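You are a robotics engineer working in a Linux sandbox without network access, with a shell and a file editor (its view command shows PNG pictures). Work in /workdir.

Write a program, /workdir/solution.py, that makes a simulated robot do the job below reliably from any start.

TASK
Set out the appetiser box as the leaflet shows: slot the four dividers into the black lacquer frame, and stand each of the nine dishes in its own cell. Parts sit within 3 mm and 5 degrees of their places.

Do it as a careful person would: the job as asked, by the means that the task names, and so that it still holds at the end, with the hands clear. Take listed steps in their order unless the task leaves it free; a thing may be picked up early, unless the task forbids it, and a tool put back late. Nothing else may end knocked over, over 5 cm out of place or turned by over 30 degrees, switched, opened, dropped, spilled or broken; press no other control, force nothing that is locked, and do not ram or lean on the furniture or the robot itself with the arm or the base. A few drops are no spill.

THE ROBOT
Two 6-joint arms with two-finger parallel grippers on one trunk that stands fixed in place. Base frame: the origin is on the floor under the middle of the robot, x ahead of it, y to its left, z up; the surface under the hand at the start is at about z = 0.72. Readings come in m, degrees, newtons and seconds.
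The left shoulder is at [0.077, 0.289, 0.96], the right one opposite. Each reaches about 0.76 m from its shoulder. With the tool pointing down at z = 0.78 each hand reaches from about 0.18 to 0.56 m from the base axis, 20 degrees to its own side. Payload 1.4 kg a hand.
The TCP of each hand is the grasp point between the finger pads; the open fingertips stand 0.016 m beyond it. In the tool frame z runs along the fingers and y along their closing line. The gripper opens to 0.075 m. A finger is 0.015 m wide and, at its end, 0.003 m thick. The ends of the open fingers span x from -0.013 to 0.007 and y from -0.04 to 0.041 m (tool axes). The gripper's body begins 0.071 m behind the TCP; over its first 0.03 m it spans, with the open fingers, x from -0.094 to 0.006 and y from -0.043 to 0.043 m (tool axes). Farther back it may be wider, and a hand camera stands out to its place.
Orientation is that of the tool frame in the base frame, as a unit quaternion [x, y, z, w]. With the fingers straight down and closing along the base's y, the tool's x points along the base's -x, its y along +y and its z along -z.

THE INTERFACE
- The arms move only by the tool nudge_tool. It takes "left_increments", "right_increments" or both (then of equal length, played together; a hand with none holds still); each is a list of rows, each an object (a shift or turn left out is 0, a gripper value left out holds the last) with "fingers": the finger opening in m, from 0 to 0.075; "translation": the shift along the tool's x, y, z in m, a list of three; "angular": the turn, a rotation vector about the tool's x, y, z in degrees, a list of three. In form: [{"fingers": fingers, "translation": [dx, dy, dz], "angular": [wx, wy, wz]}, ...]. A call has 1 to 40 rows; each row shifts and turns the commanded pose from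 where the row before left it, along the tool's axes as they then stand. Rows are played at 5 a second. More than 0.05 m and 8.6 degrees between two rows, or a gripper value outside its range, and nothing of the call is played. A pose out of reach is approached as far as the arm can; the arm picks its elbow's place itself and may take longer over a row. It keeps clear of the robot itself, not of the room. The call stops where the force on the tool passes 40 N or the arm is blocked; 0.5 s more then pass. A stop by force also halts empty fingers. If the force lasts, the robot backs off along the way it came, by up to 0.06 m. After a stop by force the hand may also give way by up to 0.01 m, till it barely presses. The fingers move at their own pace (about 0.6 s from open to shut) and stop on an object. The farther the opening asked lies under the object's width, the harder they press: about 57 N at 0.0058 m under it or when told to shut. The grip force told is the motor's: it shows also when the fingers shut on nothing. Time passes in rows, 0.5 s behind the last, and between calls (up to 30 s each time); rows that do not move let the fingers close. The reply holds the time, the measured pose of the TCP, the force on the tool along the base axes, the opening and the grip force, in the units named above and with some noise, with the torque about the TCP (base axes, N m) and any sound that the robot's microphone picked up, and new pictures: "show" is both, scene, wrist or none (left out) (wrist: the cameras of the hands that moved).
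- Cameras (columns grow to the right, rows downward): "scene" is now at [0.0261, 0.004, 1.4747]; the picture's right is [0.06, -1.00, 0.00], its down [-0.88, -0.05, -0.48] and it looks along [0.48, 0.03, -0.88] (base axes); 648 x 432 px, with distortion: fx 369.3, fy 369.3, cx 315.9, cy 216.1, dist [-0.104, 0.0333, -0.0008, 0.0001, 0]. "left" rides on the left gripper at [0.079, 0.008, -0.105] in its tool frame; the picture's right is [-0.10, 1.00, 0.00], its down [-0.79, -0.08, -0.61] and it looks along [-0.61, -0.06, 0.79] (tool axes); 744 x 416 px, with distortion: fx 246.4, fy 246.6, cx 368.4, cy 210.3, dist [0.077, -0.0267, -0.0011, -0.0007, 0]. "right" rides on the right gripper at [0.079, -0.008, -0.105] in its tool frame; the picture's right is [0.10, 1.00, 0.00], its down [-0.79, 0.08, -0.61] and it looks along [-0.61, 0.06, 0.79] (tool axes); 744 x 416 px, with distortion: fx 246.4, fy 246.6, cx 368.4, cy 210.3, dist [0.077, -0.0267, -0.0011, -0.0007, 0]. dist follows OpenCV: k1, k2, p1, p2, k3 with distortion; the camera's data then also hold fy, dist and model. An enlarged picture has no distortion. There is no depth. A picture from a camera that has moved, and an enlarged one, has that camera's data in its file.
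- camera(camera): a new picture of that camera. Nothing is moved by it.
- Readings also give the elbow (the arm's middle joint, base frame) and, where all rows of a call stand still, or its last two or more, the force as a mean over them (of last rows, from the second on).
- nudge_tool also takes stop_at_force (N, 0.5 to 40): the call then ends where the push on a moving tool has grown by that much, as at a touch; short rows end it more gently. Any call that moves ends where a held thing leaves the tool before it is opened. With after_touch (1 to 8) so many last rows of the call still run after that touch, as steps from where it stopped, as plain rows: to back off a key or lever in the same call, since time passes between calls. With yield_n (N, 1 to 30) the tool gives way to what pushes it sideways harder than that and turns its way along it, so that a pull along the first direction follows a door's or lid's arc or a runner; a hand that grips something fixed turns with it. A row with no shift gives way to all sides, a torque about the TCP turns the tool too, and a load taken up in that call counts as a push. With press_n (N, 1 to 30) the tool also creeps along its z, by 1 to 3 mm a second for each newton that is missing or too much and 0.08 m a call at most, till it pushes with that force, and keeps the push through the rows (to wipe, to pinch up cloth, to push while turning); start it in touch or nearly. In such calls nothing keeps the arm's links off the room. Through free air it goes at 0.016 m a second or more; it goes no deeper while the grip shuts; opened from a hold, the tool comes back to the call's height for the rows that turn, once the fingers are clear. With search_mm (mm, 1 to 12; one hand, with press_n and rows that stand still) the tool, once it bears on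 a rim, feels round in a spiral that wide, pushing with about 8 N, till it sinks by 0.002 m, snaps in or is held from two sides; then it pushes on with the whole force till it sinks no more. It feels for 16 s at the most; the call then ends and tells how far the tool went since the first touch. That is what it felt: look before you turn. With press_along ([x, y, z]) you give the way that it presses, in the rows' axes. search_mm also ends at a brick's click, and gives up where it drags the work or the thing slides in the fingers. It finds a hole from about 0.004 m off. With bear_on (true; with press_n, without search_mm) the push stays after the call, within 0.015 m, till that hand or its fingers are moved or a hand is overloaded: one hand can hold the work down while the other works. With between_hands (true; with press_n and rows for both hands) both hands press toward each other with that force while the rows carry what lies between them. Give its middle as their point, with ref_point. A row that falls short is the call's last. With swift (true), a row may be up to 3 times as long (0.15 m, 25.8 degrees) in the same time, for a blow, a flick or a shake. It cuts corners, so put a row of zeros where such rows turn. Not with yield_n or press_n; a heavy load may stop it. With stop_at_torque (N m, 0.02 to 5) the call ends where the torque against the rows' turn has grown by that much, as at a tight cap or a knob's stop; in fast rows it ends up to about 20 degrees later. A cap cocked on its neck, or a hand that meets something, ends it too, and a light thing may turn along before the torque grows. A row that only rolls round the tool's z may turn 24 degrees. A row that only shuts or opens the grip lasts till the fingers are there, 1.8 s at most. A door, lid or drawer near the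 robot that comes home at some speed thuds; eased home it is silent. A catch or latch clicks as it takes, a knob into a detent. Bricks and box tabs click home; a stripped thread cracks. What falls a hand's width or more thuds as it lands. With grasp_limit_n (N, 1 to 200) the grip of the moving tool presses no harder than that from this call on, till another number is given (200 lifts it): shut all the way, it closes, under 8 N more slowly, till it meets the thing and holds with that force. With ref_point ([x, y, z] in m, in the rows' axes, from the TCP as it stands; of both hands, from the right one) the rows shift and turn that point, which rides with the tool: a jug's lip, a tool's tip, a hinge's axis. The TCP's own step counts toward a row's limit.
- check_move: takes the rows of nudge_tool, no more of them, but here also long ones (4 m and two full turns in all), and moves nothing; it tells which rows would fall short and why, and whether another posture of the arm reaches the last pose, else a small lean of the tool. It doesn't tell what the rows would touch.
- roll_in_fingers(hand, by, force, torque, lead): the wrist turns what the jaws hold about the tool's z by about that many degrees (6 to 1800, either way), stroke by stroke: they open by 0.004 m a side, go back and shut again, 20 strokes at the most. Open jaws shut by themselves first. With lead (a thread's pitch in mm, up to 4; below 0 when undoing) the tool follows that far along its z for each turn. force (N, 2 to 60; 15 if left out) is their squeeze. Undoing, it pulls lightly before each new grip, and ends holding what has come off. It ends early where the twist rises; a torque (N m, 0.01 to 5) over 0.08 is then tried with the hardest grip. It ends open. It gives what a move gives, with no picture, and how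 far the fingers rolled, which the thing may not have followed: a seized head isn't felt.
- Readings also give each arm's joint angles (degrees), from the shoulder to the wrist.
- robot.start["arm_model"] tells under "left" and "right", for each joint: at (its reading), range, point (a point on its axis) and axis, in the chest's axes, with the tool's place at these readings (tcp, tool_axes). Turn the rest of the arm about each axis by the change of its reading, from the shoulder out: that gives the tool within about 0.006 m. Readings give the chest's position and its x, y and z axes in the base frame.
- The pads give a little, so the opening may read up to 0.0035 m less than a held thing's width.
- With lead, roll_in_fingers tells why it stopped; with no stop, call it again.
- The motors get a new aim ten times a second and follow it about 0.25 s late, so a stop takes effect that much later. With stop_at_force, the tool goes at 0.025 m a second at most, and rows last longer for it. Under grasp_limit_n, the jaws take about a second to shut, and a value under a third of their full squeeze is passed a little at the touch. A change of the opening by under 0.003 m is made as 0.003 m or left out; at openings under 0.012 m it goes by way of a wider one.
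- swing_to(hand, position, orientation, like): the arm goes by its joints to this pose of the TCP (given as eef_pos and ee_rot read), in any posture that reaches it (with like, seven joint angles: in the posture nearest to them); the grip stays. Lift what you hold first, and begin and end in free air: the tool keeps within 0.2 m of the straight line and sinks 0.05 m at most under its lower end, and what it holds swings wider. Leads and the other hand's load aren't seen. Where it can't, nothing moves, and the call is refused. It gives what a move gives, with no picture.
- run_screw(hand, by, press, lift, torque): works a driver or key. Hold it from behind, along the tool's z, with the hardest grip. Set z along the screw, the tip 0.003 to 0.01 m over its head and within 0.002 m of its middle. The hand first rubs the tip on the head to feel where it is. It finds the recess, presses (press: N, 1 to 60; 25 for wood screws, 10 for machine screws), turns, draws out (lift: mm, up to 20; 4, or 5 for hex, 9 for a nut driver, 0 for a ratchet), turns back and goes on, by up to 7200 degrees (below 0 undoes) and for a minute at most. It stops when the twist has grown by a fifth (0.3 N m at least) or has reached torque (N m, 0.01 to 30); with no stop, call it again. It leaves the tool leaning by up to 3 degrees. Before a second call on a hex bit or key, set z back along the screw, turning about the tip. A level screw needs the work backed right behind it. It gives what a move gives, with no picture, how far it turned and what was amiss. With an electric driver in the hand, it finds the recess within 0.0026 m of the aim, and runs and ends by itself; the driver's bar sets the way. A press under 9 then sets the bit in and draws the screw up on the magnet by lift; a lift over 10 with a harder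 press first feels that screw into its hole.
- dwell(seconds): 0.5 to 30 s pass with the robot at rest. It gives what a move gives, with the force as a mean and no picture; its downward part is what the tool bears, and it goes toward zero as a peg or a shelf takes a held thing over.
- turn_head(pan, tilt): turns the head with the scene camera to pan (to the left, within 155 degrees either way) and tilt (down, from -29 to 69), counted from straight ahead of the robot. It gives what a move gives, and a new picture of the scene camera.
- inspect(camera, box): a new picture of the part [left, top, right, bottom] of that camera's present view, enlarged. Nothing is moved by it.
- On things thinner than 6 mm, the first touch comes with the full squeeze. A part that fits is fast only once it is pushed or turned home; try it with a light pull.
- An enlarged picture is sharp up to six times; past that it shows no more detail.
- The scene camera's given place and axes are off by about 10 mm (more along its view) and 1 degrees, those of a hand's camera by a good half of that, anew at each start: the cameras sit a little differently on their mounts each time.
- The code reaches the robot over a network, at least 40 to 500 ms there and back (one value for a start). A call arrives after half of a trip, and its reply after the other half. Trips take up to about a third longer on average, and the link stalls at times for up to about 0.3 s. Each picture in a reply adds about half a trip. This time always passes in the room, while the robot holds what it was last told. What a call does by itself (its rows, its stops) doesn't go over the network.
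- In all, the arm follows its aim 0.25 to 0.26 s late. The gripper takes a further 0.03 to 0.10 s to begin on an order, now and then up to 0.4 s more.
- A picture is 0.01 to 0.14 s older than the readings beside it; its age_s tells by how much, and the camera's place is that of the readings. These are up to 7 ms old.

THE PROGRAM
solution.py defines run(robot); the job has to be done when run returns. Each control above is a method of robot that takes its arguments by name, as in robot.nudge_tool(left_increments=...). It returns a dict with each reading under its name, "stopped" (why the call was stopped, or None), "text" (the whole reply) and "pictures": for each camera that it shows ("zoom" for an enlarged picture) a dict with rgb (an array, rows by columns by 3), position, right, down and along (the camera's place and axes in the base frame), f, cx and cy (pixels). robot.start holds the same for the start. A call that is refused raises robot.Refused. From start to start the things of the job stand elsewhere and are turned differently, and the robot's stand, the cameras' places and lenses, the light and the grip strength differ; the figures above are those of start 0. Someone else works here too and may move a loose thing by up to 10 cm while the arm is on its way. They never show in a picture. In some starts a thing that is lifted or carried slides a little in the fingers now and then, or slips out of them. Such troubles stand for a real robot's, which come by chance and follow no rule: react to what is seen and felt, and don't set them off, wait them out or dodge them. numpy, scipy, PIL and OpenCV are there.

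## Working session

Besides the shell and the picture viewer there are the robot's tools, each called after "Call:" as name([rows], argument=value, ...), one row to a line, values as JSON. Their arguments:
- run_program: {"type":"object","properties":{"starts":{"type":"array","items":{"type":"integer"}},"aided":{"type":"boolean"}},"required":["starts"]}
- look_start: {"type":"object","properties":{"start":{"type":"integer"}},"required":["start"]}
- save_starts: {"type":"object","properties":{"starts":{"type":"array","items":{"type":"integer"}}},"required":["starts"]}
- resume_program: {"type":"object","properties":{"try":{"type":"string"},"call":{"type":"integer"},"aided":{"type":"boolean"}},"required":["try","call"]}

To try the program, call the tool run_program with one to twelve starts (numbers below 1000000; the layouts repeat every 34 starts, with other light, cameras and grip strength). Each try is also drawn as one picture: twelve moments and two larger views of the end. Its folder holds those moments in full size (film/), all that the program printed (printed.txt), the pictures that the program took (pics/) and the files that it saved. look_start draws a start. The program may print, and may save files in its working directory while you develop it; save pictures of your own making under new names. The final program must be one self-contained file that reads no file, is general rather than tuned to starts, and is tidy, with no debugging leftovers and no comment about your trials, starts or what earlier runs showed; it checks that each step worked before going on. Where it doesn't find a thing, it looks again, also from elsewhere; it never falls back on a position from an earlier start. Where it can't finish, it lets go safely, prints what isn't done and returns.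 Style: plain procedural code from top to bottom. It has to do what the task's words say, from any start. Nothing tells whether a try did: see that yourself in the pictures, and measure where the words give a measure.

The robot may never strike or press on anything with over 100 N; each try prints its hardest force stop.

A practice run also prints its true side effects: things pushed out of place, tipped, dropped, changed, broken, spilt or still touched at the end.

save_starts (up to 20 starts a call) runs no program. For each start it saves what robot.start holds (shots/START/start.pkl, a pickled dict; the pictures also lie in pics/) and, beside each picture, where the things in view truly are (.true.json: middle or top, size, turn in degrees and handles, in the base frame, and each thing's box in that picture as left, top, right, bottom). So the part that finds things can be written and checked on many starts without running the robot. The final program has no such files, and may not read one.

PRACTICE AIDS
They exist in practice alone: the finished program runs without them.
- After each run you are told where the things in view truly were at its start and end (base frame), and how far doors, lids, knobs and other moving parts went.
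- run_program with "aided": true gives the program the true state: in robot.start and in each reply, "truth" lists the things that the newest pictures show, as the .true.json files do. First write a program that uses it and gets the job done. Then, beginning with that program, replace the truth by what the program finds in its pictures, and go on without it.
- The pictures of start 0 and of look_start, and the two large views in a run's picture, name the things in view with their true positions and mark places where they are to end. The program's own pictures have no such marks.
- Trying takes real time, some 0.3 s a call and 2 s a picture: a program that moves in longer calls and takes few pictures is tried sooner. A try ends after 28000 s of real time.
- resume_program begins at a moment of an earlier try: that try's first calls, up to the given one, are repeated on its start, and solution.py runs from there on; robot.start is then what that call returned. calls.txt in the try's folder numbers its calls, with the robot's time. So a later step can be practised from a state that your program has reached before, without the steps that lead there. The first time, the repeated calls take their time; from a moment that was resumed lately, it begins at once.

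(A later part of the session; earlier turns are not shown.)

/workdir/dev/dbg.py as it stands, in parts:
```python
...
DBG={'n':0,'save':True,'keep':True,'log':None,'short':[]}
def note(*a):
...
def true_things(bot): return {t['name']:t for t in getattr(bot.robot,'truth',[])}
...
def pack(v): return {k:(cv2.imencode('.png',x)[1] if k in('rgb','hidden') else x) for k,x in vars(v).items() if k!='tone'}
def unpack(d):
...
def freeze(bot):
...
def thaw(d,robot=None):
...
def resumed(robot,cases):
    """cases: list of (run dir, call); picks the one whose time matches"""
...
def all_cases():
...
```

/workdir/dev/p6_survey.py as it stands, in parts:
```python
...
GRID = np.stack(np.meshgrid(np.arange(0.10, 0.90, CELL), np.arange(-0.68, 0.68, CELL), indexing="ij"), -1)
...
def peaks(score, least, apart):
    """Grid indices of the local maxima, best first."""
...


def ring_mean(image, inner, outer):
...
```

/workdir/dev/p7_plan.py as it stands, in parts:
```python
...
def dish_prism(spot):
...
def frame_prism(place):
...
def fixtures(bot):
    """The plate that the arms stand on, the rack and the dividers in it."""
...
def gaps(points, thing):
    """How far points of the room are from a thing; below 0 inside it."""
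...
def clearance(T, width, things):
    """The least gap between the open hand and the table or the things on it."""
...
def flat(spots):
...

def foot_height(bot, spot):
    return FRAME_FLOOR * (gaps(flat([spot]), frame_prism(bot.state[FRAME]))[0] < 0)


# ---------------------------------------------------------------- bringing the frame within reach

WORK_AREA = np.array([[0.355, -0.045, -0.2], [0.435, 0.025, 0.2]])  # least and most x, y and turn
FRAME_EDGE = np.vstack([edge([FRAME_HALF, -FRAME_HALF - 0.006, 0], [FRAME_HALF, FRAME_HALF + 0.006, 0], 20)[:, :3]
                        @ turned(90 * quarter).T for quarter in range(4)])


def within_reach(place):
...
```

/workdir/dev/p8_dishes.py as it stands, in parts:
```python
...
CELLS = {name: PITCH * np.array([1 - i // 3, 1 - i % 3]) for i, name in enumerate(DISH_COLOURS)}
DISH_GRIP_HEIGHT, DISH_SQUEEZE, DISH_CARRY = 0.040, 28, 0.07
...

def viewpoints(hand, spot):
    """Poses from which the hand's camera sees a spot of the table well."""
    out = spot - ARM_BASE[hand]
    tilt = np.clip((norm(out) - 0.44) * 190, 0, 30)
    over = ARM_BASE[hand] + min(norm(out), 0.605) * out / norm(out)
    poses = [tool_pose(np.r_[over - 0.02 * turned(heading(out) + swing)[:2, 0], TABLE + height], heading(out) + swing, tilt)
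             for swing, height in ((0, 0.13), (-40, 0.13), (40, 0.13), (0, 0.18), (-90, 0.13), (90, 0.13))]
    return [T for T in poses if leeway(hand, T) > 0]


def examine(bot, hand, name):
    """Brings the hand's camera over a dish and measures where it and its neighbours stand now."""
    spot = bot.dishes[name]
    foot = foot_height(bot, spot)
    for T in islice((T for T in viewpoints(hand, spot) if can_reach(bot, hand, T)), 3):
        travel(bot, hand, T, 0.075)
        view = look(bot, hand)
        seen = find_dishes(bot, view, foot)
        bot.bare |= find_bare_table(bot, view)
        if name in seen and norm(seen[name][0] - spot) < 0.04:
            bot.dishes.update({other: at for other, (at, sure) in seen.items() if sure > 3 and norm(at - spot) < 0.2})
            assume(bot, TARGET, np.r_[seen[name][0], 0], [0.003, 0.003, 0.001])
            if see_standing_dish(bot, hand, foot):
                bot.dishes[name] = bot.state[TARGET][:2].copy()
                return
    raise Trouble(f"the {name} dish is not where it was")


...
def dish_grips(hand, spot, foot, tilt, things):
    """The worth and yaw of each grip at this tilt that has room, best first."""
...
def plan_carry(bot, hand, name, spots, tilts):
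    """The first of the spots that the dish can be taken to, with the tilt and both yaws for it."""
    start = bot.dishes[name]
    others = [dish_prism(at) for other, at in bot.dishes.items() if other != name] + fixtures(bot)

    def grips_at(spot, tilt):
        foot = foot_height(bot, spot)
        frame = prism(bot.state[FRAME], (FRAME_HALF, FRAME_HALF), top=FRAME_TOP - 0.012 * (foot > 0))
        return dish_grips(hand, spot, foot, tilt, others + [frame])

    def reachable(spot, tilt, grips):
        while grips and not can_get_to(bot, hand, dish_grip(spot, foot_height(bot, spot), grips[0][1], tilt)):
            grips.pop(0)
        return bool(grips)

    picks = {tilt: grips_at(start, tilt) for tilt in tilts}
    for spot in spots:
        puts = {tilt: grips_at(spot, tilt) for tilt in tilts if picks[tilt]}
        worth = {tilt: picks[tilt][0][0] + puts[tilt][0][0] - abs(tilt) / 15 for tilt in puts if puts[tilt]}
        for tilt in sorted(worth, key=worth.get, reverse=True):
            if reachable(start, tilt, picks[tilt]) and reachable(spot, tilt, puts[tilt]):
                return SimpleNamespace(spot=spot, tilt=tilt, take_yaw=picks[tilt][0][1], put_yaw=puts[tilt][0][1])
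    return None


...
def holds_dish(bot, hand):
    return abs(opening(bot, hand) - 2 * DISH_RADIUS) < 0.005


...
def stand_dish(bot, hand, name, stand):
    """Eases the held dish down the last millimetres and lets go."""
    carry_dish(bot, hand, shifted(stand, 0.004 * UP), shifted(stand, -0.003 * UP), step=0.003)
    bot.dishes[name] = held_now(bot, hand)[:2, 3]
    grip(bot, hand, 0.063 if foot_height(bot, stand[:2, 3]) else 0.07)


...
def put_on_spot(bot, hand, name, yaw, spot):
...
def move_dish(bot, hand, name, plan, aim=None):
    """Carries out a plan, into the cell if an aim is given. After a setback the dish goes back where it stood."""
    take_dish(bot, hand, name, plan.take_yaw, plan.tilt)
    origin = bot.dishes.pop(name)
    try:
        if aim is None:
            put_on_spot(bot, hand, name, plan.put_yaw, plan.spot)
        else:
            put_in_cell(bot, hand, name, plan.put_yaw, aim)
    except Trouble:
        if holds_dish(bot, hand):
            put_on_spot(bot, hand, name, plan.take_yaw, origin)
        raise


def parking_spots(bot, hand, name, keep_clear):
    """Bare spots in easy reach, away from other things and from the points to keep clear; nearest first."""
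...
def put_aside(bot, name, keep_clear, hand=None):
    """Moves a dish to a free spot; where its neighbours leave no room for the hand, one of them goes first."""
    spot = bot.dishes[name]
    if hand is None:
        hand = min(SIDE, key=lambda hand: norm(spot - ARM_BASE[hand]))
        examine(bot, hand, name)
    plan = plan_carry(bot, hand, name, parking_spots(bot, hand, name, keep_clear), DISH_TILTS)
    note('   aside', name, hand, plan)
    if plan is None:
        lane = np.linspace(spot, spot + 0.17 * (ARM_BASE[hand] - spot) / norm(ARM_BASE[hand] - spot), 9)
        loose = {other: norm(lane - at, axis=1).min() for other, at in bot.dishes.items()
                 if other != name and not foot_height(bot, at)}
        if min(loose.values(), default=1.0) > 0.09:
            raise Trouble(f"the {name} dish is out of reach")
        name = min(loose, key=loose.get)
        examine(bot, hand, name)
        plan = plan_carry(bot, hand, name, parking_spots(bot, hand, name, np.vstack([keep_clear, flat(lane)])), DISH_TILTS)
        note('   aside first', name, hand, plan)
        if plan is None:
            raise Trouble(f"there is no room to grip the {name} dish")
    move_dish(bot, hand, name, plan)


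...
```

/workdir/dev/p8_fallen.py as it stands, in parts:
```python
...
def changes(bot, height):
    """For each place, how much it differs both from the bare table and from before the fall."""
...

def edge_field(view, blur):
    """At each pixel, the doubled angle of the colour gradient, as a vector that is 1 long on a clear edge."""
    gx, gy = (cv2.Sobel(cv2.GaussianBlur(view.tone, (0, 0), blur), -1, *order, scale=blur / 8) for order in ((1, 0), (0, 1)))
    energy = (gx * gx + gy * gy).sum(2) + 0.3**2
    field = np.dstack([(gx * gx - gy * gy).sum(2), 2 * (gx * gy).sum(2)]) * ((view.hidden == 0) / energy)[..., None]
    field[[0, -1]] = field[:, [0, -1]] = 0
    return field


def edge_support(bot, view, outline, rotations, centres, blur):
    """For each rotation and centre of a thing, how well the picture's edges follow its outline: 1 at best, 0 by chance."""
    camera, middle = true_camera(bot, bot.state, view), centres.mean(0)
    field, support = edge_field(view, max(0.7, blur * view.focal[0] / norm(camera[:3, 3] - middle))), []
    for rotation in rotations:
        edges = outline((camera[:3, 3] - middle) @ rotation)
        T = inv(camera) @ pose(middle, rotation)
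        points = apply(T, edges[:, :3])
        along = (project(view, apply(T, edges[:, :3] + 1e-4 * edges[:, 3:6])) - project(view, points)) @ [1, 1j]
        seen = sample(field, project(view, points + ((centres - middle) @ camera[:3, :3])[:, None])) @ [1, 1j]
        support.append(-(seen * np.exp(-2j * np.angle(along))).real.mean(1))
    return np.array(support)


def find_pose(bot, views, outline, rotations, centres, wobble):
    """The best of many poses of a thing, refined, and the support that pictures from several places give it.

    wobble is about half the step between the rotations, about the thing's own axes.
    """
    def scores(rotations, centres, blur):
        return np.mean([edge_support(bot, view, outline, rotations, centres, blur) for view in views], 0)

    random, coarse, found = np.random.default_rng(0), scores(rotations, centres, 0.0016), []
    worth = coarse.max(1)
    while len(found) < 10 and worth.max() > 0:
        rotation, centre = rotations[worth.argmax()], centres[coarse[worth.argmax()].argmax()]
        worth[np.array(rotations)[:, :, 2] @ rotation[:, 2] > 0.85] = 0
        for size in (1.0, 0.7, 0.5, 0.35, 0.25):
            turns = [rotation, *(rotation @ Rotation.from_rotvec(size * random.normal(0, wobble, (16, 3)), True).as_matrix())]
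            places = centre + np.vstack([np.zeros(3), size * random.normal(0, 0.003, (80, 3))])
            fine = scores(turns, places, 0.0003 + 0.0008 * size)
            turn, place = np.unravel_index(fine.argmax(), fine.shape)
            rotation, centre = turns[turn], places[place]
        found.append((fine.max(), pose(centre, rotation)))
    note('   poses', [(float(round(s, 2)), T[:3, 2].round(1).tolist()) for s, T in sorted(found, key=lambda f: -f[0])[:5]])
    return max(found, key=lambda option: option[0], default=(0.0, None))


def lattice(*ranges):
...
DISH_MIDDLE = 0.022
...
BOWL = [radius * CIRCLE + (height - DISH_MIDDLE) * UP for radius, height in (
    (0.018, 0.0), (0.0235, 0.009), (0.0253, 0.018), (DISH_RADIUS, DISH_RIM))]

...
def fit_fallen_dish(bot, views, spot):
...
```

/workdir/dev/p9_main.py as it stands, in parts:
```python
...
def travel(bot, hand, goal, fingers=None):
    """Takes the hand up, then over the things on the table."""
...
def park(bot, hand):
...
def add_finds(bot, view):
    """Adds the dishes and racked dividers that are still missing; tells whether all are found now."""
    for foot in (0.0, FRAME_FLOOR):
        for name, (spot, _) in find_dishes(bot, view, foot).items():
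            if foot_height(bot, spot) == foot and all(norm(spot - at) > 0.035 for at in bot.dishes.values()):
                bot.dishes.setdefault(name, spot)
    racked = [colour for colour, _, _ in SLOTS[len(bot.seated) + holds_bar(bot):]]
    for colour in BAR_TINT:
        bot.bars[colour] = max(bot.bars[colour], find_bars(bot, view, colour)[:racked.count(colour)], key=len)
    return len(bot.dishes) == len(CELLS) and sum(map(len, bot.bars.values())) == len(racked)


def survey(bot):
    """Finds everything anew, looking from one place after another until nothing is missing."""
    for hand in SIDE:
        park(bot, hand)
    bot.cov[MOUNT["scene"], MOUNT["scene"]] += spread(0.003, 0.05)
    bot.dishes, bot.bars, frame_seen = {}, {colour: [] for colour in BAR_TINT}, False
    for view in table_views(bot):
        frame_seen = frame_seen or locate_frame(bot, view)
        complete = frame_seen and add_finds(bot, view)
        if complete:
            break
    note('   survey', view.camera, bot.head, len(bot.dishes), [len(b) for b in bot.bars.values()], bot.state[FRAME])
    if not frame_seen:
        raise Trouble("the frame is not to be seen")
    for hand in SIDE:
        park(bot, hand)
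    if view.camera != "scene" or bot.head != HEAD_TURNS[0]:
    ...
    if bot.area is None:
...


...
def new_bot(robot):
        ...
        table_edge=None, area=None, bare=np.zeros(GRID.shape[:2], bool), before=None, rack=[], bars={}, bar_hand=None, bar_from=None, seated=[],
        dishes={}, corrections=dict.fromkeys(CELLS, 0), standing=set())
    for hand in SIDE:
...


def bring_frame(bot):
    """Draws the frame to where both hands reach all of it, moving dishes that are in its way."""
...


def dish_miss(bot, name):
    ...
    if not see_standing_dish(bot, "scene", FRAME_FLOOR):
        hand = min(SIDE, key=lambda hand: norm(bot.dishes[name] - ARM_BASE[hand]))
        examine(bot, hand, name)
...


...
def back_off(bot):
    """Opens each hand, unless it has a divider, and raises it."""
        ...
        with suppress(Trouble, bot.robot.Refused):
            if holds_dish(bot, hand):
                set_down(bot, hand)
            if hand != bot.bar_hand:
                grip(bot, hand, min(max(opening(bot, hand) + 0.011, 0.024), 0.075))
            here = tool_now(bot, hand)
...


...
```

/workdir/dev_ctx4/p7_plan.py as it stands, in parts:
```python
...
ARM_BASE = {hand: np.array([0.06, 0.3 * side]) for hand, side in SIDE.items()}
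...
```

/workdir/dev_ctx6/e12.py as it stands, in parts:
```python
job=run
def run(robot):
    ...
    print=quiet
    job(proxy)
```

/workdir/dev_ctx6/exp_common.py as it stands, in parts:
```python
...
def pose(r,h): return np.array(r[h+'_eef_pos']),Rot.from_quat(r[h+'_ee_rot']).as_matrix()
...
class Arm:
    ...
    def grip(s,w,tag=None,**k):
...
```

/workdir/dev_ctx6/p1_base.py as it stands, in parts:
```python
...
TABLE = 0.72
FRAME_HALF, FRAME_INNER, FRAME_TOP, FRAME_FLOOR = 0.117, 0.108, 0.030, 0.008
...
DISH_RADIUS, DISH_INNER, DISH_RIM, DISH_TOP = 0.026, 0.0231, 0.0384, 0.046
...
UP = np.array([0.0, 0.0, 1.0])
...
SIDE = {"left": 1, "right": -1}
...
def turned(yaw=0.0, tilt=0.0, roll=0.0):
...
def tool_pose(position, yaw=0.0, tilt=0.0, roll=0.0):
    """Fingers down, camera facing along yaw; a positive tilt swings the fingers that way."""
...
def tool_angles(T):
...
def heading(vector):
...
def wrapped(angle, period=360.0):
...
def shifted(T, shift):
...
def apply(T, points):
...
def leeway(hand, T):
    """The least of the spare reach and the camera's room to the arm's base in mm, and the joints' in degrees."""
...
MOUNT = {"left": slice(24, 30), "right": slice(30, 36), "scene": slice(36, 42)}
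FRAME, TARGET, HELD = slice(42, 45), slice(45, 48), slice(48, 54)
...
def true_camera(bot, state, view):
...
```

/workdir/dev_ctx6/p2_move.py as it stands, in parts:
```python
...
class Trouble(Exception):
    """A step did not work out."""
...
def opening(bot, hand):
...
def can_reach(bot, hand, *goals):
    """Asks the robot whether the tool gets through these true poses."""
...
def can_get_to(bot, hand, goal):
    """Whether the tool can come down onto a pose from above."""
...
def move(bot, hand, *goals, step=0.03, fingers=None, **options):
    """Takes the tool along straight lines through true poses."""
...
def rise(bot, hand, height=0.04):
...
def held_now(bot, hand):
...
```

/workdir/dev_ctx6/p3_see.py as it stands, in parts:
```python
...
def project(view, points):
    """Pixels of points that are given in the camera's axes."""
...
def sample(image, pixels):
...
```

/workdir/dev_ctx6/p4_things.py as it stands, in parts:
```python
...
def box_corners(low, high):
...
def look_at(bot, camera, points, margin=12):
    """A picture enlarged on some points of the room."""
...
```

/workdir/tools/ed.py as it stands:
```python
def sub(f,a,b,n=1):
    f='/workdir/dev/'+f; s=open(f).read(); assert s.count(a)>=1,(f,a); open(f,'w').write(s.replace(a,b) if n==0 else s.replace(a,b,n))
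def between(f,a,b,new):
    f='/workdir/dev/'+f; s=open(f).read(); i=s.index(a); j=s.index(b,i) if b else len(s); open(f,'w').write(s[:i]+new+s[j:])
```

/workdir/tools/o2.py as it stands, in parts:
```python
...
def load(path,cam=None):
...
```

```bash
cd /workdir && python3 - <<'E'
import sys; sys.path.insert(0,'tools')
from ed import *
sub('p8_fallen.py','(0.018, 0.0), (0.0235, 0.009), (0.0253, 0.018),','(0.0185, 0.0), (0.0238, 0.0095), (DISH_RADIUS, 0.02),')
between('p8_fallen.py','def edge_field','def find_pose','''def edge_field(view, blur):
    """At each pixel a vector that is 1 long on the crest of a clear edge, at twice the angle of the edge's normal."""
    gx, gy = (cv2.Sobel(cv2.GaussianBlur(view.tone, (0, 0), blur), -1, *order, scale=blur / 8) for order in ((1, 0), (0, 1)))
    crest = cv2.dilate((gx * gx + gy * gy).sum(2), np.ones(2 * [2 * int(CREST * blur) + 1]))
    field = np.dstack([(gx * gx - gy * gy).sum(2), 2 * (gx * gy).sum(2)]) * ((view.hidden == 0) / (crest + EPS**2))[..., None]
    field[[0, -1]] = field[:, [0, -1]] = 0
    return field
CREST, EPS, POWER, LAST = 1, 0.2, 3, 0.0006


def edge_support(bot, view, outline, rotations, centres, blur):
    """For each rotation and centre of a thing, how well the picture's edges follow its outline, from 0 to 1."""
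    camera, middle = true_camera(bot, bot.state, view), centres.mean(0)
    field, support = edge_field(view, max(0.7, blur * view.focal[0] / norm(camera[:3, 3] - middle))), []
    for rotation in rotations:
        edges = outline((camera[:3, 3] - middle) @ rotation)
        T = inv(camera) @ pose(middle, rotation)
        points = apply(T, edges[:, :3])
        along = (project(view, apply(T, edges[:, :3] + 1e-4 * edges[:, 3:6])) - project(view, points)) @ [1, 1j]
        seen = sample(field, project(view, points + ((centres - middle) @ camera[:3, :3])[:, None])) @ [1, 1j]
        match = -(seen * np.exp(-2j * np.angle(along))).real / (np.abs(seen) + 1e-6)
        support.append((np.abs(seen) * np.maximum(match, 0)**POWER).mean(1))
    return np.array(support)


''')
sub('p8_fallen.py','''        found.append((fine.max(), pose(centre, rotation)))
''','''        places = centre + random.normal(0, 0.0008, (60, 3))
        found.append((np.mean([edge_support(bot, view, outline, [rotation], places, LAST).max() for view in views]), pose(centre, rotation)))
''')
E
cat > tmp/fd2.py <<'E'
exec(open('/workdir/tools/o2.py').read())
C=[pickle.load(open(f'runs/{d}/case.pkl','rb')) for d in ('035_start106','036_start116','033_start115')]
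for CREST,EPS,POWER,LAST in ((0,0.3,1,0.0005),(1,0.2,3,0.0006),(1,0.2,8,0.0006),(2,0.12,8,0.0005),(1,0.12,8,0.0003)):
    print(CREST,EPS,POWER,LAST)
    for c in C:
        bot=thaw(c['bot']); fit_fallen_dish(bot,[unpack(v[1]) for v in c['views'][:3]],c['spot']+[0.006,-0.005])
E
python3 tmp/fd2.py | cut -c1-130
```

```text
0 0.3 1 0.0005
   poses [(0.67, [0.3, -1.0, -0.0]), (0.66, [0.3, -1.0, -0.1]), (0.49, [-0.5, -0.3, 0.8]), (0.47, [0.6, 0.1, -0.8]), (0.47, [0.9, 
   poses [(0.68, [-0.3, -0.9, -0.0]), (0.57, [0.1, 0.2, -1.0]), (0.56, [-0.3, -0.4, 0.9]), (0.55, [-0.2, -0.2, 0.9]), (0.55, [0.5,
   poses [(0.93, [-0.0, -0.0, 1.0]), (0.93, [-0.0, -0.0, 1.0]), (0.92, [-0.0, -0.0, 1.0]), (0.81, [-0.4, -0.4, 0.9]), (0.8, [0.1, 
1 0.2 3 0.0006
   poses [(0.52, [0.3, -1.0, -0.1]), (0.37, [-0.6, -0.1, -0.8]), (0.37, [0.9, 0.2, 0.3]), (0.36, [0.5, -0.2, -0.9]), (0.35, [-0.4,
   poses [(0.48, [-0.3, -0.9, -0.0]), (0.37, [0.1, 0.2, -1.0]), (0.37, [0.4, 0.9, -0.2]), (0.36, [-0.2, -0.8, -0.6]), (0.36, [-0.6
   poses [(0.77, [-0.0, -0.0, 1.0]), (0.57, [-0.5, -0.3, 0.8]), (0.56, [-0.5, -0.2, 0.9]), (0.55, [0.3, 0.0, -1.0]), (0.55, [0.5, 
1 0.2 8 0.0006
   poses [(0.45, [0.3, -1.0, -0.0]), (0.33, [0.5, -0.8, -0.4]), (0.31, [-0.6, -0.2, -0.8]), (0.31, [0.9, 0.2, 0.3]), (0.3, [0.5, -
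   poses [(0.42, [-0.3, -0.9, -0.1]), (0.32, [-0.2, -0.8, -0.6]), (0.31, [0.4, 0.9, -0.0]), (0.3, [0.1, 0.2, -1.0]), (0.29, [-0.7,
   poses [(0.74, [0.0, -0.0, 1.0]), (0.72, [-0.0, -0.0, 1.0]), (0.53, [-0.5, -0.2, 0.8]), (0.52, [0.0, 0.1, -1.0]), (0.51, [0.1, 0
2 0.12 8 0.0005
   poses [(0.43, [0.2, -1.0, -0.0]), (0.3, [0.5, -0.8, -0.4]), (0.29, [0.9, 0.2, 0.3]), (0.28, [-0.6, -0.2, -0.8]), (0.25, [0.1, 0
   poses [(0.38, [-0.3, -0.9, -0.1]), (0.28, [0.4, 0.9, -0.2]), (0.27, [0.1, 0.2, -1.0]), (0.27, [-0.1, -0.8, -0.6]), (0.25, [0.2,
   poses [(0.71, [-0.0, 0.0, 1.0]), (0.45, [-0.3, -0.2, 0.9]), (0.45, [-0.5, -0.2, 0.8]), (0.42, [-0.0, -0.0, -1.0]), (0.41, [0.3,
1 0.12 8 0.0003
   poses [(0.56, [0.3, -1.0, -0.0]), (0.39, [0.5, -0.8, -0.4]), (0.36, [0.5, -0.1, -0.8]), (0.35, [0.9, 0.2, 0.3]), (0.35, [-0.5, 
   poses [(0.56, [-0.3, -0.9, -0.1]), (0.41, [-0.1, -0.8, -0.6]), (0.4, [0.4, 0.9, -0.0]), (0.4, [0.1, 0.3, -1.0]), (0.36, [1.0, -
   poses [(0.79, [0.0, -0.0, 1.0]), (0.78, [-0.0, -0.0, 1.0]), (0.61, [0.0, 0.1, -1.0]), (0.61, [-0.4, -0.3, 0.9]), (0.57, [0.1, 0
```

```bash
cd /workdir && python3 - <<'E'
import sys; sys.path.insert(0,'tools')
from ed import *
sub('p8_fallen.py','int(CREST * blur)','int(blur)'); sub('p8_fallen.py','EPS**2','0.12**2'); sub('p8_fallen.py','CREST, EPS, POWER, LAST = 1, 0.2, 3, 0.0006\n','')
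sub('p8_fallen.py','**POWER','**8'); sub('p8_fallen.py','places, LAST)','places, 0.0003)')
open('dev/p8_fallen.py','a').write('''

def dish_box(spot):
    return box_corners(np.r_[spot - 0.045, TABLE], np.r_[spot + 0.045, TABLE + 0.06])


def locate_fallen_dish(bot):
    """The hand that is nearer to a dish that has turned up somewhere, and the pose of the dish's middle."""
    score = ring_mean(changes(bot, DISH_MIDDLE), 0, 0.022)
    for spot in bot.dishes.values():
        score[norm(GRID - spot, axis=2) < 0.035] = 0
    note('   changed', GRID[peaks(score, 0.12, 0.03)].tolist(), score[peaks(score, 0.12, 0.03)])
    for spot in GRID[peaks(score, 0.12, 0.03)][:4]:
        hand, views = nearer_hand(spot), []
        for T in viewpoints(bot, hand, spot):
            travel(bot, hand, T, 0.075)
            views.append(look_at(bot, hand, dish_box(spot)))
        keep_views(bot, views, spot)
        support, dish = fit_fallen_dish(bot, views, spot) if views else (0.0, None)
        if support > 0.3 and all(norm(dish[:2, 3] - at) > 0.03 for at in bot.dishes.values()):
            return hand, dish
        park(bot, hand)
    raise Trouble("a fallen dish is not to be found")


def room_for(hand, T, width, things):
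    """The open hand's clearance at a pose, or 0 if the arm can't come down onto it."""
    within = min(leeway(hand, T), leeway(hand, shifted(T, DISH_CARRY * UP))) > 4 and abs(tool_angles(T)[0]) < 165
    return clearance(T, width, things) if within else 0.0


def work_place(bot, hand, name, things):
    """A free spot and a yaw at which the hand can tilt far round a dish, and those tilts."""
    spots = parking_spots(bot, hand, name, np.zeros((0, 3)))
    for span, spot, swing, least in product((80, 70, 60), spots, (0, -30, 30, -60, 60, -90, 90), (-30, -20, -40, -10)):
        yaw = heading(spot - ARM_BASE[hand]) + swing
        ends = [tool_pose(np.r_[spot, TABLE + 0.028], yaw, tilt) for tilt in (least, least + span)]
        if all(room_for(hand, T, 0.075, things) > 0.009 for T in ends) and all(can_get_to(bot, hand, T) for T in ends):
            return spot, yaw, range(least, least + span + 1, 10)
    raise Trouble(f"there is no room to turn the {name} dish")


def fallen_dish_grips(hand, dish, things):
    """The cost, pose and opening of each grip across the dish or from end to end that has room."""
    for yaw, tilt in product(heading(dish[:, 2]) + np.arange(0, 360, 15), range(-40, 61, 10)):
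        across = abs(turned(yaw)[:, 1] @ dish[:3, 2])
        for short, width in product((0.0, 0.006, 0.012), (0.075, 0.064)) if not 0.2 < across < 0.97 else ():
            T = tool_pose(dish[:3, 3], yaw, tilt) @ pose([0, 0, -short])
            gap = room_for(hand, T, width, things)
            if gap > 0.002:
                yield 1000 * (short + 2 * max(0.0, 0.008 - gap) - 0.7 * width) + 30 * min(across, 1 - across), T, width


def plan_turn(bot, hand, name, dish):
    """The grip and the set-down that leave the dish upright or, failing that, lying so that it can be turned next."""
    things = obstacles(bot, name, dish[:2, 3])
    spot, yaw, tilts = work_place(bot, hand, name, obstacles(bot, name))
    aims = [tool_pose(np.zeros(3), yaw, tilt) for tilt in tilts] + [tool_pose(np.zeros(3), yaw + swing) for swing in (-90, 90)]
    options = []
    for (cost, take, width), aim in product(fallen_dish_grips(hand, dish, things), aims):
        axis, middle = (aim @ inv(take) @ dish)[:3, 2:].T
        lean = heading([axis[2], norm(axis[:2])])
        if abs(wrapped(lean, 90)) < 32 and abs(axis @ turned(yaw)[:, 1]) < 0.3:
            height = DISH_MIDDLE * abs(axis[2]) + DISH_RADIUS * norm(axis[:2])
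            put = shifted(aim, np.r_[spot, TABLE + height] - middle)
            options.append((cost + 60 * round(lean / 90) + abs(wrapped(lean, 90)), take, width, put))
    for _, take, width, put in sorted(options, key=lambda option: option[0])[:200]:
        way = [shifted(T, DISH_CARRY * UP) for T in (take, put)] + [put]
        if room_for(hand, put, 0.075, things) > 0.004 and can_reach(bot, hand, way[0], take, *way):
            note('   turn', tool_angles(take).round(), (take[:3, 3] - dish[:3, 3]).round(3), width, 'put', put[:3, 3], tool_angles(put).round(), tilts)
            return take, width, put
    raise Trouble(f"there is no room to grip the fallen {name} dish")


def rescue_dish(bot, name):
    """Finds a dish that has fallen and, unless it has landed on its foot, turns it toward upright."""
    hand, dish = locate_fallen_dish(bot)
    note('   fallen', name, hand, dish[:3, 3], dish[:3, 2], true_things(bot).get(name + ' dish'))
    spot = bot.dishes[name] = dish[:2, 3]
    if dish[2, 2] > 0.98 and dish[2, 3] < TABLE + foot_height(bot, spot) + DISH_MIDDLE + 0.005:
        bot.fallen.discard(name)
        return
    take, width, put = plan_turn(bot, hand, name, dish)
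    travel(bot, hand, shifted(take, 0.05 * UP), width)
    near = dish[:3, 3] + lattice(*3 * [np.linspace(-0.006, 0.006, 7)])
    support = edge_support(bot, look_at(bot, hand, dish_box(spot)), bowl_outline, [dish[:3, :3]], near, 0.001).max()
    note('   still there', support)
    if support < 0.2:
        raise Trouble(f"the {name} dish has gone from under the hand")
    move(bot, hand, take, step=0.006)
    grip(bot, hand, 0.0, grasp_limit_n=DISH_SQUEEZE)
    for goals, step in (([take], 0.01), ([shifted(T, DISH_CARRY * UP) for T in (take, put)], 0.02), ([shifted(put, 0.01 * UP)], 0.02), ([shifted(put, -0.002 * UP)], 0.003)):
        if not holds_dish(bot, hand):
            raise Trouble("the dish is not in the fingers")
        move(bot, hand, *goals, step=step)
    grip(bot, hand, 0.075)
    rise(bot, hand, DISH_CARRY)
    if (put @ inv(take) @ dish)[2, 2] > 0.7:
        bot.fallen.discard(name)
''')
sub('p8_fallen.py','(([take], 0.01), ([shifted','(([shifted')
sub('p8_dishes.py','''def viewpoints(hand, spot):
    """Poses from which the hand's camera sees a spot of the table well."""''','''def nearer_hand(spot):
    return min(SIDE, key=lambda hand: norm(spot - ARM_BASE[hand]))


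def viewpoints(bot, hand, spot):
    """Up to three poses from which the hand's camera sees a spot of the table well."""''')
sub('p8_dishes.py','''    return [T for T in poses if leeway(hand, T) > 0]''','''    return islice((T for T in poses if leeway(hand, T) > 0 and can_reach(bot, hand, T)), 3)''')
sub('p8_dishes.py','''islice((T for T in viewpoints(hand, spot) if can_reach(bot, hand, T)), 3):''','''viewpoints(bot, hand, spot):''')
sub('p8_dishes.py','''        hand = min(SIDE, key=lambda hand: norm(spot - ARM_BASE[hand]))
''','''        hand = nearer_hand(spot)
''')
sub('p9_main.py','''min(SIDE, key=lambda hand: norm(bot.dishes[name] - ARM_BASE[hand]))''','nearer_hand(bot.dishes[name])')
between('p8_dishes.py','    others = [dish_prism(at) for other, at in bot.dishes.items() if other != name] + fixtures(bot)\n','    def reachable','''
    def grips_at(spot, tilt):
        return dish_grips(hand, spot, foot_height(bot, spot), tilt, obstacles(bot, name, spot))

''')
sub('p8_dishes.py','''    others = [dish_prism(at) for other, at in bot.dishes.items() if other != name]
    for thing in others + fixtures(bot) + [frame_prism(bot.state[FRAME])]:
''','''    for thing in obstacles(bot, name):
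''')
sub('p7_plan.py','''def foot_height(bot, spot):
    return FRAME_FLOOR * (gaps(flat([spot]), frame_prism(bot.state[FRAME]))[0] < 0)
''','''def foot_height(bot, spot):
    return FRAME_FLOOR * (gaps(flat([spot]), frame_prism(bot.state[FRAME]))[0] < 0)


def obstacles(bot, name=None, spot=None):
    """All things but the named dish. For a grip at a spot inside the frame, the fingertips may dip into it."""
    frame = frame_prism(bot.state[FRAME])
    if spot is not None and foot_height(bot, spot):
        frame.top -= 0.012
    return [dish_prism(at) for other, at in bot.dishes.items() if other != name] + fixtures(bot) + [frame]
''')
sub('p8_dishes.py','''    return abs(opening(bot, hand) - 2 * DISH_RADIUS) < 0.005''','''    return 0.035 < opening(bot, hand) < 0.062 and bot.reply[hand + "_finger_force"] > DISH_SQUEEZE / 4''')
sub('p8_dishes.py','''    origin = bot.dishes.pop(name)
''','''    origin = bot.dishes.pop(name)
    bot.fallen.add(name)
''')
sub('p8_dishes.py','''    bot.dishes[name] = held_now(bot, hand)[:2, 3]
''','''    bot.dishes[name] = held_now(bot, hand)[:2, 3]
    bot.fallen.discard(name)
''')
sub('p8_dishes.py','''    bot.fallen.add(name)
''','')
sub('p8_dishes.py','''    bot.fallen.discard(name)
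''','')
sub('p8_dishes.py','''        if holds_dish(bot, hand):
            put_on_spot(bot, hand, name, plan.take_yaw, origin)
        raise
''','''        bot.fallen.add(name)
        if holds_dish(bot, hand):
            put_on_spot(bot, hand, name, plan.take_yaw, origin)
        raise
''')
sub('p9_main.py','''            if foot_height(bot, spot) == foot and all(norm(spot - at) > 0.035 for at in bot.dishes.values()):
''','''            apart = all(norm(spot - at) > 0.035 for at in bot.dishes.values())
            if apart and foot_height(bot, spot) == foot and name not in bot.fallen:
''')
sub('p9_main.py','return len(bot.dishes) == len(CELLS) and','return len(bot.dishes) + len(bot.fallen) == len(CELLS) and')
sub('p9_main.py','''    if complete:
        bot.before = view
''','''    if complete and not bot.fallen:
        bot.before = view


def take_stock(bot):
    """Surveys the table and sets right what has fallen."""
    for _ in range(8):
        survey(bot)
        lost = [name for name in CELLS if name not in bot.dishes]
        if not lost or bot.before is None:
            return
        rescue_dish(bot, lost[0])
    raise Trouble("a fallen dish won't stand up")
''')
s=open('dev/p9_main.py').read(); i=s.index('def bring_frame'); open('dev/p9_main.py','w').write(s[:i]+s[i:].replace('survey(bot)','take_stock(bot)'))
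sub('p9_main.py','dishes={}, corrections','dishes={}, fallen=set(), corrections')
sub('dbg.py','NEW={}','''NEW={'fallen':set()}
def keep_views(bot,views,spot):
    DBG['n']+=1; pickle.dump(dict(bot=freeze(bot),spot=spot,views=[[None,pack(v)] for v in views],truth=getattr(bot.robot,'truth',None)),open(f"case{DBG['n']:03d}.pkl",'wb'))''')
s=open('dev/e12.py').read()
open('dev/e17.py','w').write(s.replace("    job(proxy)\n","""    bot=resumed(proxy,all_cases()); back_off(bot); bot.fallen|=set(CELLS)-set(bot.dishes)
    for _ in range(3):
        try:
            take_stock(bot); print('ok'); return
        except (Trouble,robot.Refused) as t: print('Setback',t); back_off(bot)
"""))
E
grep -n "survey(bot)\|take_stock" dev/p9_main.py | wc -l; bash tools/mk.sh e17; python3 -c "import solution"
```

```text
8
```

Call:
resume_program(try="034_start106", call=356, aided=true)

```text
start 106: the program ran to its end; ended at 693 s after 117 calls; force stops 0; side effects: none; picture: runs/037_start106/film.png
truly, at the start (base frame, m): lacquer frame middle [0.551, -0.078, 0.735], turned -88.0 degrees; red divider middle [0.44, 0.298, 0.735], turned 0.0 degrees; pale divider middle [0.44, 0.246, 0.735], turned 0.0 degrees; red divider middle [0.44, 0.194, 0.735], turned 0.0 degrees; pale divider middle [0.44, 0.142, 0.735], turned 0.0 degrees; edamame dish middle [0.364, -0.541, 0.742], turned 144.0 degrees; tofu dish middle [0.501, -0.273, 0.742], turned 90.0 degrees; pumpkin dish middle [0.298, -0.121, 0.742], turned -85.0 degrees; black bean dish middle [0.606, -0.26, 0.742], turned -80.0 degrees; radish dish middle [0.354, -0.313, 0.742], turned -156.0 degrees; roe dish middle [0.304, -0.204, 0.742], turned -56.0 degrees; omelette dish middle [0.263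, 0.033, 0.742], turned -136.0 degrees; cucumber dish middle [0.554, -0.458, 0.742], turned 117.0 degrees; plum dish middle [0.634, -0.341, 0.742], turned 64.0 degrees
truly, at the end (base frame, m): lacquer frame middle [0.384, -0.032, 0.735], turned -89.0 degrees; red divider middle [0.347, -0.032, 0.739], turned -89.0 degrees; pale divider middle [0.384, 0.005, 0.739], turned 1.0 degrees; red divider middle [0.421, -0.031, 0.739], turned -89.0 degrees; pale divider middle [0.385, -0.068, 0.739], turned 1.0 degrees; edamame dish middle [0.457, 0.042, 0.75], turned -136.0 degrees; tofu dish middle [0.459, -0.03, 0.75], turned 121.0 degrees; pumpkin dish middle [0.459, -0.104, 0.75], turned -96.0 degrees; black bean dish middle [0.521, -0.247, 0.742], turned -116.0 degrees; radish dish middle [0.354, -0.313, 0.742], turned -156.0 degrees; roe dish middle [0.304, -0.204, 0.742], turned -56.0 degrees; omelette dish middle [0.386, 0.381, 0.742], turned -69.0 degrees; cucumber dish middle [0.554, -0.458, 0.742], turned 117.0 degrees; plum dish middle [0.634, -0.341, 0.742], turned 64.0 degrees; sushi boat leaflet middle [0.43, 0.741, 0.873], turned 180.0 degrees
Setback stopped in row 5 (right hand): the held thing left the tool; the comma
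ok
```

Call:
resume_program(try="034_start116", call=482, aided=true)

```text
start 116: the program ran to its end; ended at 785 s after 40 calls; force stops 0; side effects: none; picture: runs/038_start116/film.png
truly, at the start (base frame, m): lacquer frame middle [0.474, 0.075, 0.735], turned 88.0 degrees; red divider middle [0.39, 0.398, 0.735], turned 0.0 degrees; pale divider middle [0.39, 0.346, 0.735], turned 0.0 degrees; red divider middle [0.39, 0.294, 0.735], turned 0.0 degrees; pale divider middle [0.39, 0.242, 0.735], turned 0.0 degrees; edamame dish middle [0.361, -0.387, 0.742], turned -60.0 degrees; tofu dish middle [0.634, -0.214, 0.742], turned -93.0 degrees; pumpkin dish middle [0.472, -0.233, 0.742], turned 144.0 degrees; black bean dish middle [0.233, -0.403, 0.742], turned -174.0 degrees; radish dish middle [0.264, -0.037, 0.742], turned 56.0 degrees; roe dish middle [0.566, -0.101, 0.742], turned -118.0 degrees; omelette dish middle [0.231, -0.156, 0.742], turned 134.0 degrees; cucumber dish middle [0.664, -0.307, 0.742], turned 125.0 degrees; plum dish middle [0.464, -0.137, 0.742], turned -50.0 degrees
truly, at the end (base frame, m): lacquer frame middle [0.415, -0.004, 0.735], turned 94.0 degrees; red divider middle [0.378, -0.007, 0.739], turned -86.0 degrees; pale divider middle [0.413, 0.032, 0.739], turned 4.0 degrees; red divider middle [0.452, -0.002, 0.739], turned -86.0 degrees; pale divider middle [0.417, -0.041, 0.739], turned 3.0 degrees; edamame dish middle [0.483, 0.072, 0.75], turned 0.0 degrees; tofu dish middle [0.489, 0.0, 0.75], turned -66.0 degrees; pumpkin dish middle [0.493, -0.073, 0.75], turned 163.0 degrees; black bean dish middle [0.41, 0.069, 0.75], turned -153.0 degrees; radish dish middle [0.416, -0.005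, 0.75], turned 43.0 degrees; roe dish middle [0.415, -0.18, 0.742], turned 110.0 degrees; omelette dish middle [0.231, -0.156, 0.742], turned 134.0 degrees; cucumber dish middle [0.664, -0.307, 0.742], turned 125.0 degrees; plum dish middle [0.397, -0.276, 0.742], turned -69.0 degrees; lantern leaflet middle [0.33, -0.761, 0.873], turned 0.0 degrees
ok
```

```bash
cd /workdir && for d in runs/037* runs/038*; do grep -E "changed|poses|fallen |turn |still|PRINT|survey|STOP|rescue_dish" $d/log.txt | cut -c1-260; done
```

```text
   survey scene (0, 58) 8 [0, 0] [ 0.3797 -0.0364  0.024 ]
   changed [[0.5840000000000004, -0.14599999999999957], [0.2060000000000001, -0.10599999999999954], [0.2640000000000001, -0.12999999999999956], [0.39600000000000024, 0.0520000000000006], [0.43000000000000027, -0.04999999999999949], [0.28600000000000014, 0.0520
   poses [(0.6, [0.2, -1.0, 0.0]), (0.4, [0.9, 0.2, 0.3]), (0.39, [0.5, -0.7, -0.5]), (0.38, [0.1, 0.8, -0.6]), (0.37, [-0.2, -0.7, 0.7])]
   fallen black bean right [ 0.5744 -0.1422  0.7457] [ 0.2008 -0.9784  0.0485] {'name': 'black bean dish', 'centre': [0.573, -0.135, 0.746], 'size': [0.052, 0.052, 0.045], 'yaw': 14.0, 'tilt': 90, 'foot_top_z': [0.719, 0.773]}
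   turn [12. 40. -0.] [0. 0. 0.] 0.075 put [ 0.52   -0.26    0.7468] [ 5. -0.  0.] range(-30, 51, 10)
      #33 580.0s r ['travel', 'rescue_dish'] 1 p=[0.5716, -0.1589, 0.8518] w=0.0745 g=0.1 F=[-1.6, -0.3, -0.8]  
      #34 582.8s r ['travel', 'rescue_dish'] 11 p=[0.5751, -0.1355, 0.7994] w=0.0745 g=0.0 F=[-1.1, -0.2, 0.8]  
   still there 0.3880097536549202
      #36 585.3s r ['rescue_dish', 'take_stock'] 9 p=[0.5736, -0.1355, 0.749] w=0.0745 g=0.0 F=[-0.5, -0.8, 1.6]  
      #37 587.3s r ['grip', 'rescue_dish'] 1 p=[0.5751, -0.1357, 0.7482] w=0.0447 g=25.8 F=[1.3, -0.4, 3.5]  
      #38 590.5s r ['rescue_dish', 'take_stock'] 12 p=[0.5232, -0.2542, 0.8172] w=0.0447 g=26.9 F=[-6.0, -0.7, -1.1]  
      #39 591.6s r ['rescue_dish', 'take_stock'] 3 p=[0.5227, -0.2539, 0.7593] w=0.0447 g=26.4 F=[-0.1, 0.5, 0.3]  
      #40 593.2s r ['rescue_dish', 'take_stock'] 5 p=[0.5219, -0.2534, 0.7473] w=0.0447 g=26.2 F=[-3.6, 0.1, 0.0]  
      #41 594.2s r ['grip', 'rescue_dish'] 1 p=[0.5218, -0.2533, 0.7473] w=0.0747 g=0.0 F=[-1.1, -0.5, -0.3]  
      #42 596.4s r ['rise', 'rescue_dish'] 8 p=[0.5206, -0.2534, 0.815] w=0.0747 g=0.0 F=[0.8, -0.1, -2.3]  
   survey scene (0, 58) 8 [0, 0] [ 0.3742 -0.0373  0.0245]
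   changed [[0.5320000000000004, -0.2659999999999997], [0.2000000000000001, -0.10599999999999954], [0.4340000000000003, -0.0639999999999995], [0.39000000000000024, 0.06000000000000061], [0.28200000000000014, 0.0480000000000006], [0.3500000000000002, 0.02600000
   poses [(0.57, [0.1, -1.0, -0.1]), (0.37, [0.1, 0.8, -0.6]), (0.37, [-0.7, -0.1, -0.7]), (0.37, [1.0, 0.1, 0.3]), (0.35, [-0.2, -0.6, 0.8])]
   fallen black bean right [ 0.523  -0.2602  0.7444] [ 0.1288 -0.9891 -0.0721] {'name': 'black bean dish', 'centre': [0.524, -0.252, 0.746], 'size': [0.052, 0.052, 0.045], 'yaw': -173.0, 'tilt': 90, 'foot_top_z': [0.709, 0.783]}
   turn [97. 50.  0.] [0. 0. 0.] 0.075 put [ 0.52   -0.26    0.7477] [ 95. -30.   0.] range(-30, 51, 10)
      #67 623.1s r ['travel', 'rescue_dish'] 1 p=[0.5164, -0.2752, 0.8482] w=0.0747 g=0.0 F=[0.2, 0.5, 0.0]  
      #68 626.7s r ['travel', 'rescue_dish'] 15 p=[0.5243, -0.262, 0.8005] w=0.0747 g=0.0 F=[-5.6, 0.7, 0.4]  
   still there 0.6016364571508107
      #70 629.2s r ['rescue_dish', 'take_stock'] 9 p=[0.523, -0.2615, 0.75] w=0.0747 g=0.0 F=[-5.4, 1.3, 1.5]  
      #71 631.0s r ['grip', 'rescue_dish'] 1 p=[0.5247, -0.2607, 0.7496] w=0.0508 g=26.4 F=[-3.5, 1.1, -0.1]  
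      #72 632.9s r ['rescue_dish', 'take_stock'] 17 p=[0.5234, -0.2614, 0.8181] w=0.031 g=0.1 F=[-0.7, -0.7, -0.6] STOP stopped in row 5 (right hand): the held thing left the tool; the commanded pose is now the measured one 
PRINT Setback stopped in row 5 (right hand): the held thing left the tool; the commanded pose is now the measured one
   survey scene (0, 58) 8 [0, 0] [ 0.366  -0.0387  0.024 ]
   changed [[0.5220000000000004, -0.2659999999999997], [0.1920000000000001, -0.10799999999999954], [0.42400000000000027, -0.0619999999999995], [0.3740000000000002, 0.026000000000000578], [0.38200000000000023, 0.05800000000000061], [0.27200000000000013, 0.04800
   poses [(0.66, [0.1, -1.0, -0.0]), (0.38, [0.2, -0.9, -0.4]), (0.38, [0.2, 0.9, -0.4]), (0.37, [-0.7, -0.0, -0.7]), (0.36, [-0.1, 1.0, 0.0])]
   fallen black bean right [ 0.521  -0.2576  0.7463] [ 0.0667 -0.9975 -0.0248] {'name': 'black bean dish', 'centre': [0.523, -0.25, 0.746], 'size': [0.052, 0.052, 0.045], 'yaw': -177.0, 'tilt': 90, 'foot_top_z': [0.711, 0.781]}
   turn [94. 50.  0.] [0. 0. 0.] 0.075 put [ 0.52   -0.26    0.7467] [ 95. -30.   0.] range(-30, 51, 10)
      #104 668.0s r ['travel', 'rescue_dish'] 1 p=[0.5056, -0.2741, 0.8476] w=0.0745 g=0.1 F=[1.1, -0.9, 0.0]  
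      #105 671.6s r ['travel', 'rescue_dish'] 15 p=[0.52, -0.2575, 0.8032] w=0.0745 g=0.1 F=[0.0, 0.4, 1.0]  
   still there 0.5711450402450708
      #107 674.1s r ['rescue_dish', 'take_stock'] 9 p=[0.5219, -0.2575, 0.753] w=0.0745 g=0.0 F=[-0.5, 0.2, 1.1]  
      #108 676.1s r ['grip', 'rescue_dish'] 1 p=[0.5225, -0.2569, 0.751] w=0.0505 g=27.6 F=[3.4, -0.7, 1.7]  
      #109 680.1s r ['rescue_dish', 'take_stock'] 17 p=[0.5156, -0.258, 0.8106] w=0.0505 g=27.4 F=[-4.5, -1.9, 0.5]  
      #110 681.3s r ['rescue_dish', 'take_stock'] 3 p=[0.5153, -0.2581, 0.7506] w=0.0505 g=27.4 F=[-0.7, 0.1, 0.3]  
      #111 682.9s r ['rescue_dish', 'take_stock'] 5 p=[0.5149, -0.2593, 0.7406] w=0.0505 g=27.5 F=[-1.8, -2.2, 1.8]  
      #112 683.9s r ['grip', 'rescue_dish'] 1 p=[0.5159, -0.2591, 0.7399] w=0.0745 g=0.1 F=[-3.3, -1.5, 1.0]  
      #113 686.1s r ['rise', 'rescue_dish'] 8 p=[0.5171, -0.2596, 0.8086] w=0.0745 g=0.0 F=[-2.8, -1.0, 0.8]  
   survey scene (0, 58) 9 [0, 0] [ 0.3566 -0.0401  0.0238]
PRINT ok
   survey scene (0, 58) 8 [0, 0] [ 0.399  -0.0034  0.0716]
   changed [[0.30800000000000016, -0.2579999999999997], [0.5360000000000004, -0.09599999999999953], [0.43000000000000027, -0.68], [0.43000000000000027, 0.044000000000000594], [0.4380000000000003, -0.0679999999999995], [0.4760000000000003, -0.033999999999999475
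   poses [(0.58, [-0.3, -0.9, -0.0]), (0.4, [0.1, 0.3, -1.0]), (0.38, [-0.7, 0.3, -0.6]), (0.37, [0.4, 0.9, -0.0]), (0.35, [1.0, -0.2, -0.0])]
   fallen roe right [ 0.3076 -0.2602  0.7474] [-0.3385 -0.9403 -0.0343] {'name': 'roe dish', 'centre': [0.324, -0.259, 0.746], 'size': [0.052, 0.052, 0.045], 'yaw': 159.0, 'tilt': 90, 'foot_top_z': [0.711, 0.781]}
   turn [70. 50.  0.] [0. 0. 0.] 0.075 put [ 0.4    -0.18    0.7429] [-41. -40.  -0.] range(-40, 41, 10)
      #27 757.8s r ['travel', 'rescue_dish'] 1 p=[0.3066, -0.2681, 0.8491] w=0.0745 g=0.0 F=[0.6, 0.2, -0.2]  
      #28 761.1s r ['travel', 'rescue_dish'] 13 p=[0.3199, -0.2632, 0.8033] w=0.0745 g=0.0 F=[0.2, 0.3, 1.7]  
   still there 0.45998992118199766
      #30 763.7s r ['rescue_dish', 'take_stock'] 9 p=[0.3197, -0.2627, 0.7531] w=0.0745 g=0.0 F=[0.6, 0.4, 1.3]  
      #31 765.7s r ['grip', 'rescue_dish'] 1 p=[0.3206, -0.2621, 0.7532] w=0.0509 g=28.0 F=[0.8, -0.3, 1.3]  
      #32 773.3s r ['rescue_dish', 'take_stock'] 35 p=[0.4146, -0.1802, 0.8084] w=0.0509 g=28.1 F=[-4.5, -0.1, 0.0]  
      #33 774.5s r ['rescue_dish', 'take_stock'] 3 p=[0.413, -0.1812, 0.7499] w=0.0509 g=27.5 F=[-3.5, 0.0, 1.1]  
      #34 776.1s r ['rescue_dish', 'take_stock'] 5 p=[0.4134, -0.1798, 0.7422] w=0.0509 g=28.3 F=[-1.8, -0.9, 3.3]  
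      #35 777.3s r ['grip', 'rescue_dish'] 1 p=[0.4132, -0.1795, 0.7412] w=0.0749 g=0.0 F=[0.5, 0.3, 1.1]  
      #36 779.5s r ['rise', 'rescue_dish'] 8 p=[0.4118, -0.1788, 0.8081] w=0.0749 g=0.0 F=[1.1, 0.1, -1.2]  
   survey scene (0, 58) 9 [0, 0] [ 0.399  -0.0034  0.0716]
PRINT ok
```

```bash
cd /workdir && grep -E "frame_s|survey" runs/037_start106/log.txt | cut -c1-200; grep -E "survey" runs/034_start106/log.txt | tail -8; cat > tmp/t3.py <<'E'
exec(open('/workdir/tools/o2.py').read())
for f in ['runs/034_start106/bot356.pkl']+sorted(glob.glob('runs/037_start106/case*.pkl')):
    b=pickle.load(open(f,'rb')); b=b.get('bot',b); s,c=b['state'],b['cov']
    print(s[FRAME],s[MOUNT['scene']],np.sqrt(np.diag(c))[FRAME],np.sqrt(np.diag(c))[MOUNT['scene']],np.linalg.eigvalsh((c+c.T)/2)[0],np.abs(c-c.T).max())
E
python3 tmp/t3.py
```

```text
   [1] frame_s found=1023 share=0.75 surprise=4.1/3.9
   survey scene (0, 58) 8 [0, 0] [ 0.3797 -0.0364  0.024 ]
   [3] frame_s found=1027 share=0.76 surprise=4.1/3.9
   survey scene (0, 58) 8 [0, 0] [ 0.3742 -0.0373  0.0245]
   [5] frame_s found=1028 share=0.76 surprise=4.0/3.8
   survey scene (0, 58) 8 [0, 0] [ 0.366  -0.0387  0.024 ]
   [7] frame_s found=1027 share=0.76 surprise=3.8/3.7
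   survey scene (0, 58) 9 [0, 0] [ 0.3566 -0.0401  0.0238]
   survey scene (0, 58) 9 [0, 1] [ 0.3805 -0.0335  0.0236]
   survey scene (0, 58) 9 [0, 0] [ 0.3804 -0.0328  0.0251]
   survey scene (0, 58) 9 [0, 0] [ 0.3834 -0.0344  0.0247]
   survey scene (0, 58) 9 [0, 0] [ 0.3834 -0.0348  0.0243]
   survey scene (0, 58) 9 [0, 0] [ 0.3818 -0.0356  0.0245]
   survey right (0, 68) 8 [0, 0] [ 0.3802 -0.036   0.0241]
   survey right (0, 68) 8 [0, 0] [ 0.3809 -0.0374  0.0237]
   survey right (0, 68) 8 [0, 0] [ 0.3809 -0.0364  0.0241]
[ 0.3835 -0.0357  0.024 ] [ 0.0065 -0.0076  0.0046 -0.0044 -0.0003  0.0025] [0.0022 0.0022 0.0039] [0.0029 0.0024 0.0017 0.0019 0.0026 0.0031] 6.764875055687697e-09 8.283982224147057e-18
[ 0.3797 -0.0364  0.024 ] [ 0.0071 -0.0044  0.0021 -0.0043 -0.0002  0.0024] [0.0036 0.0036 0.0039] [0.004  0.0034 0.0022 0.0019 0.0027 0.0031] 1.2617251963230401e-08 8.260265301623937e-18
[ 0.3742 -0.0373  0.0245] [ 0.0082 -0.0002 -0.0025 -0.0046 -0.0005  0.0026] [0.0045 0.0044 0.0041] [0.0047 0.004  0.0027 0.002  0.0027 0.0032] 1.261792749450594e-08 8.253489038045903e-18
[ 0.366  -0.0387  0.024 ] [ 0.0098  0.0065 -0.0073 -0.0048 -0.0007  0.0028] [0.0049 0.0049 0.0041] [0.0052 0.0044 0.003  0.002  0.0028 0.0033] 1.2618188297901428e-08 8.25687716983492e-18
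```

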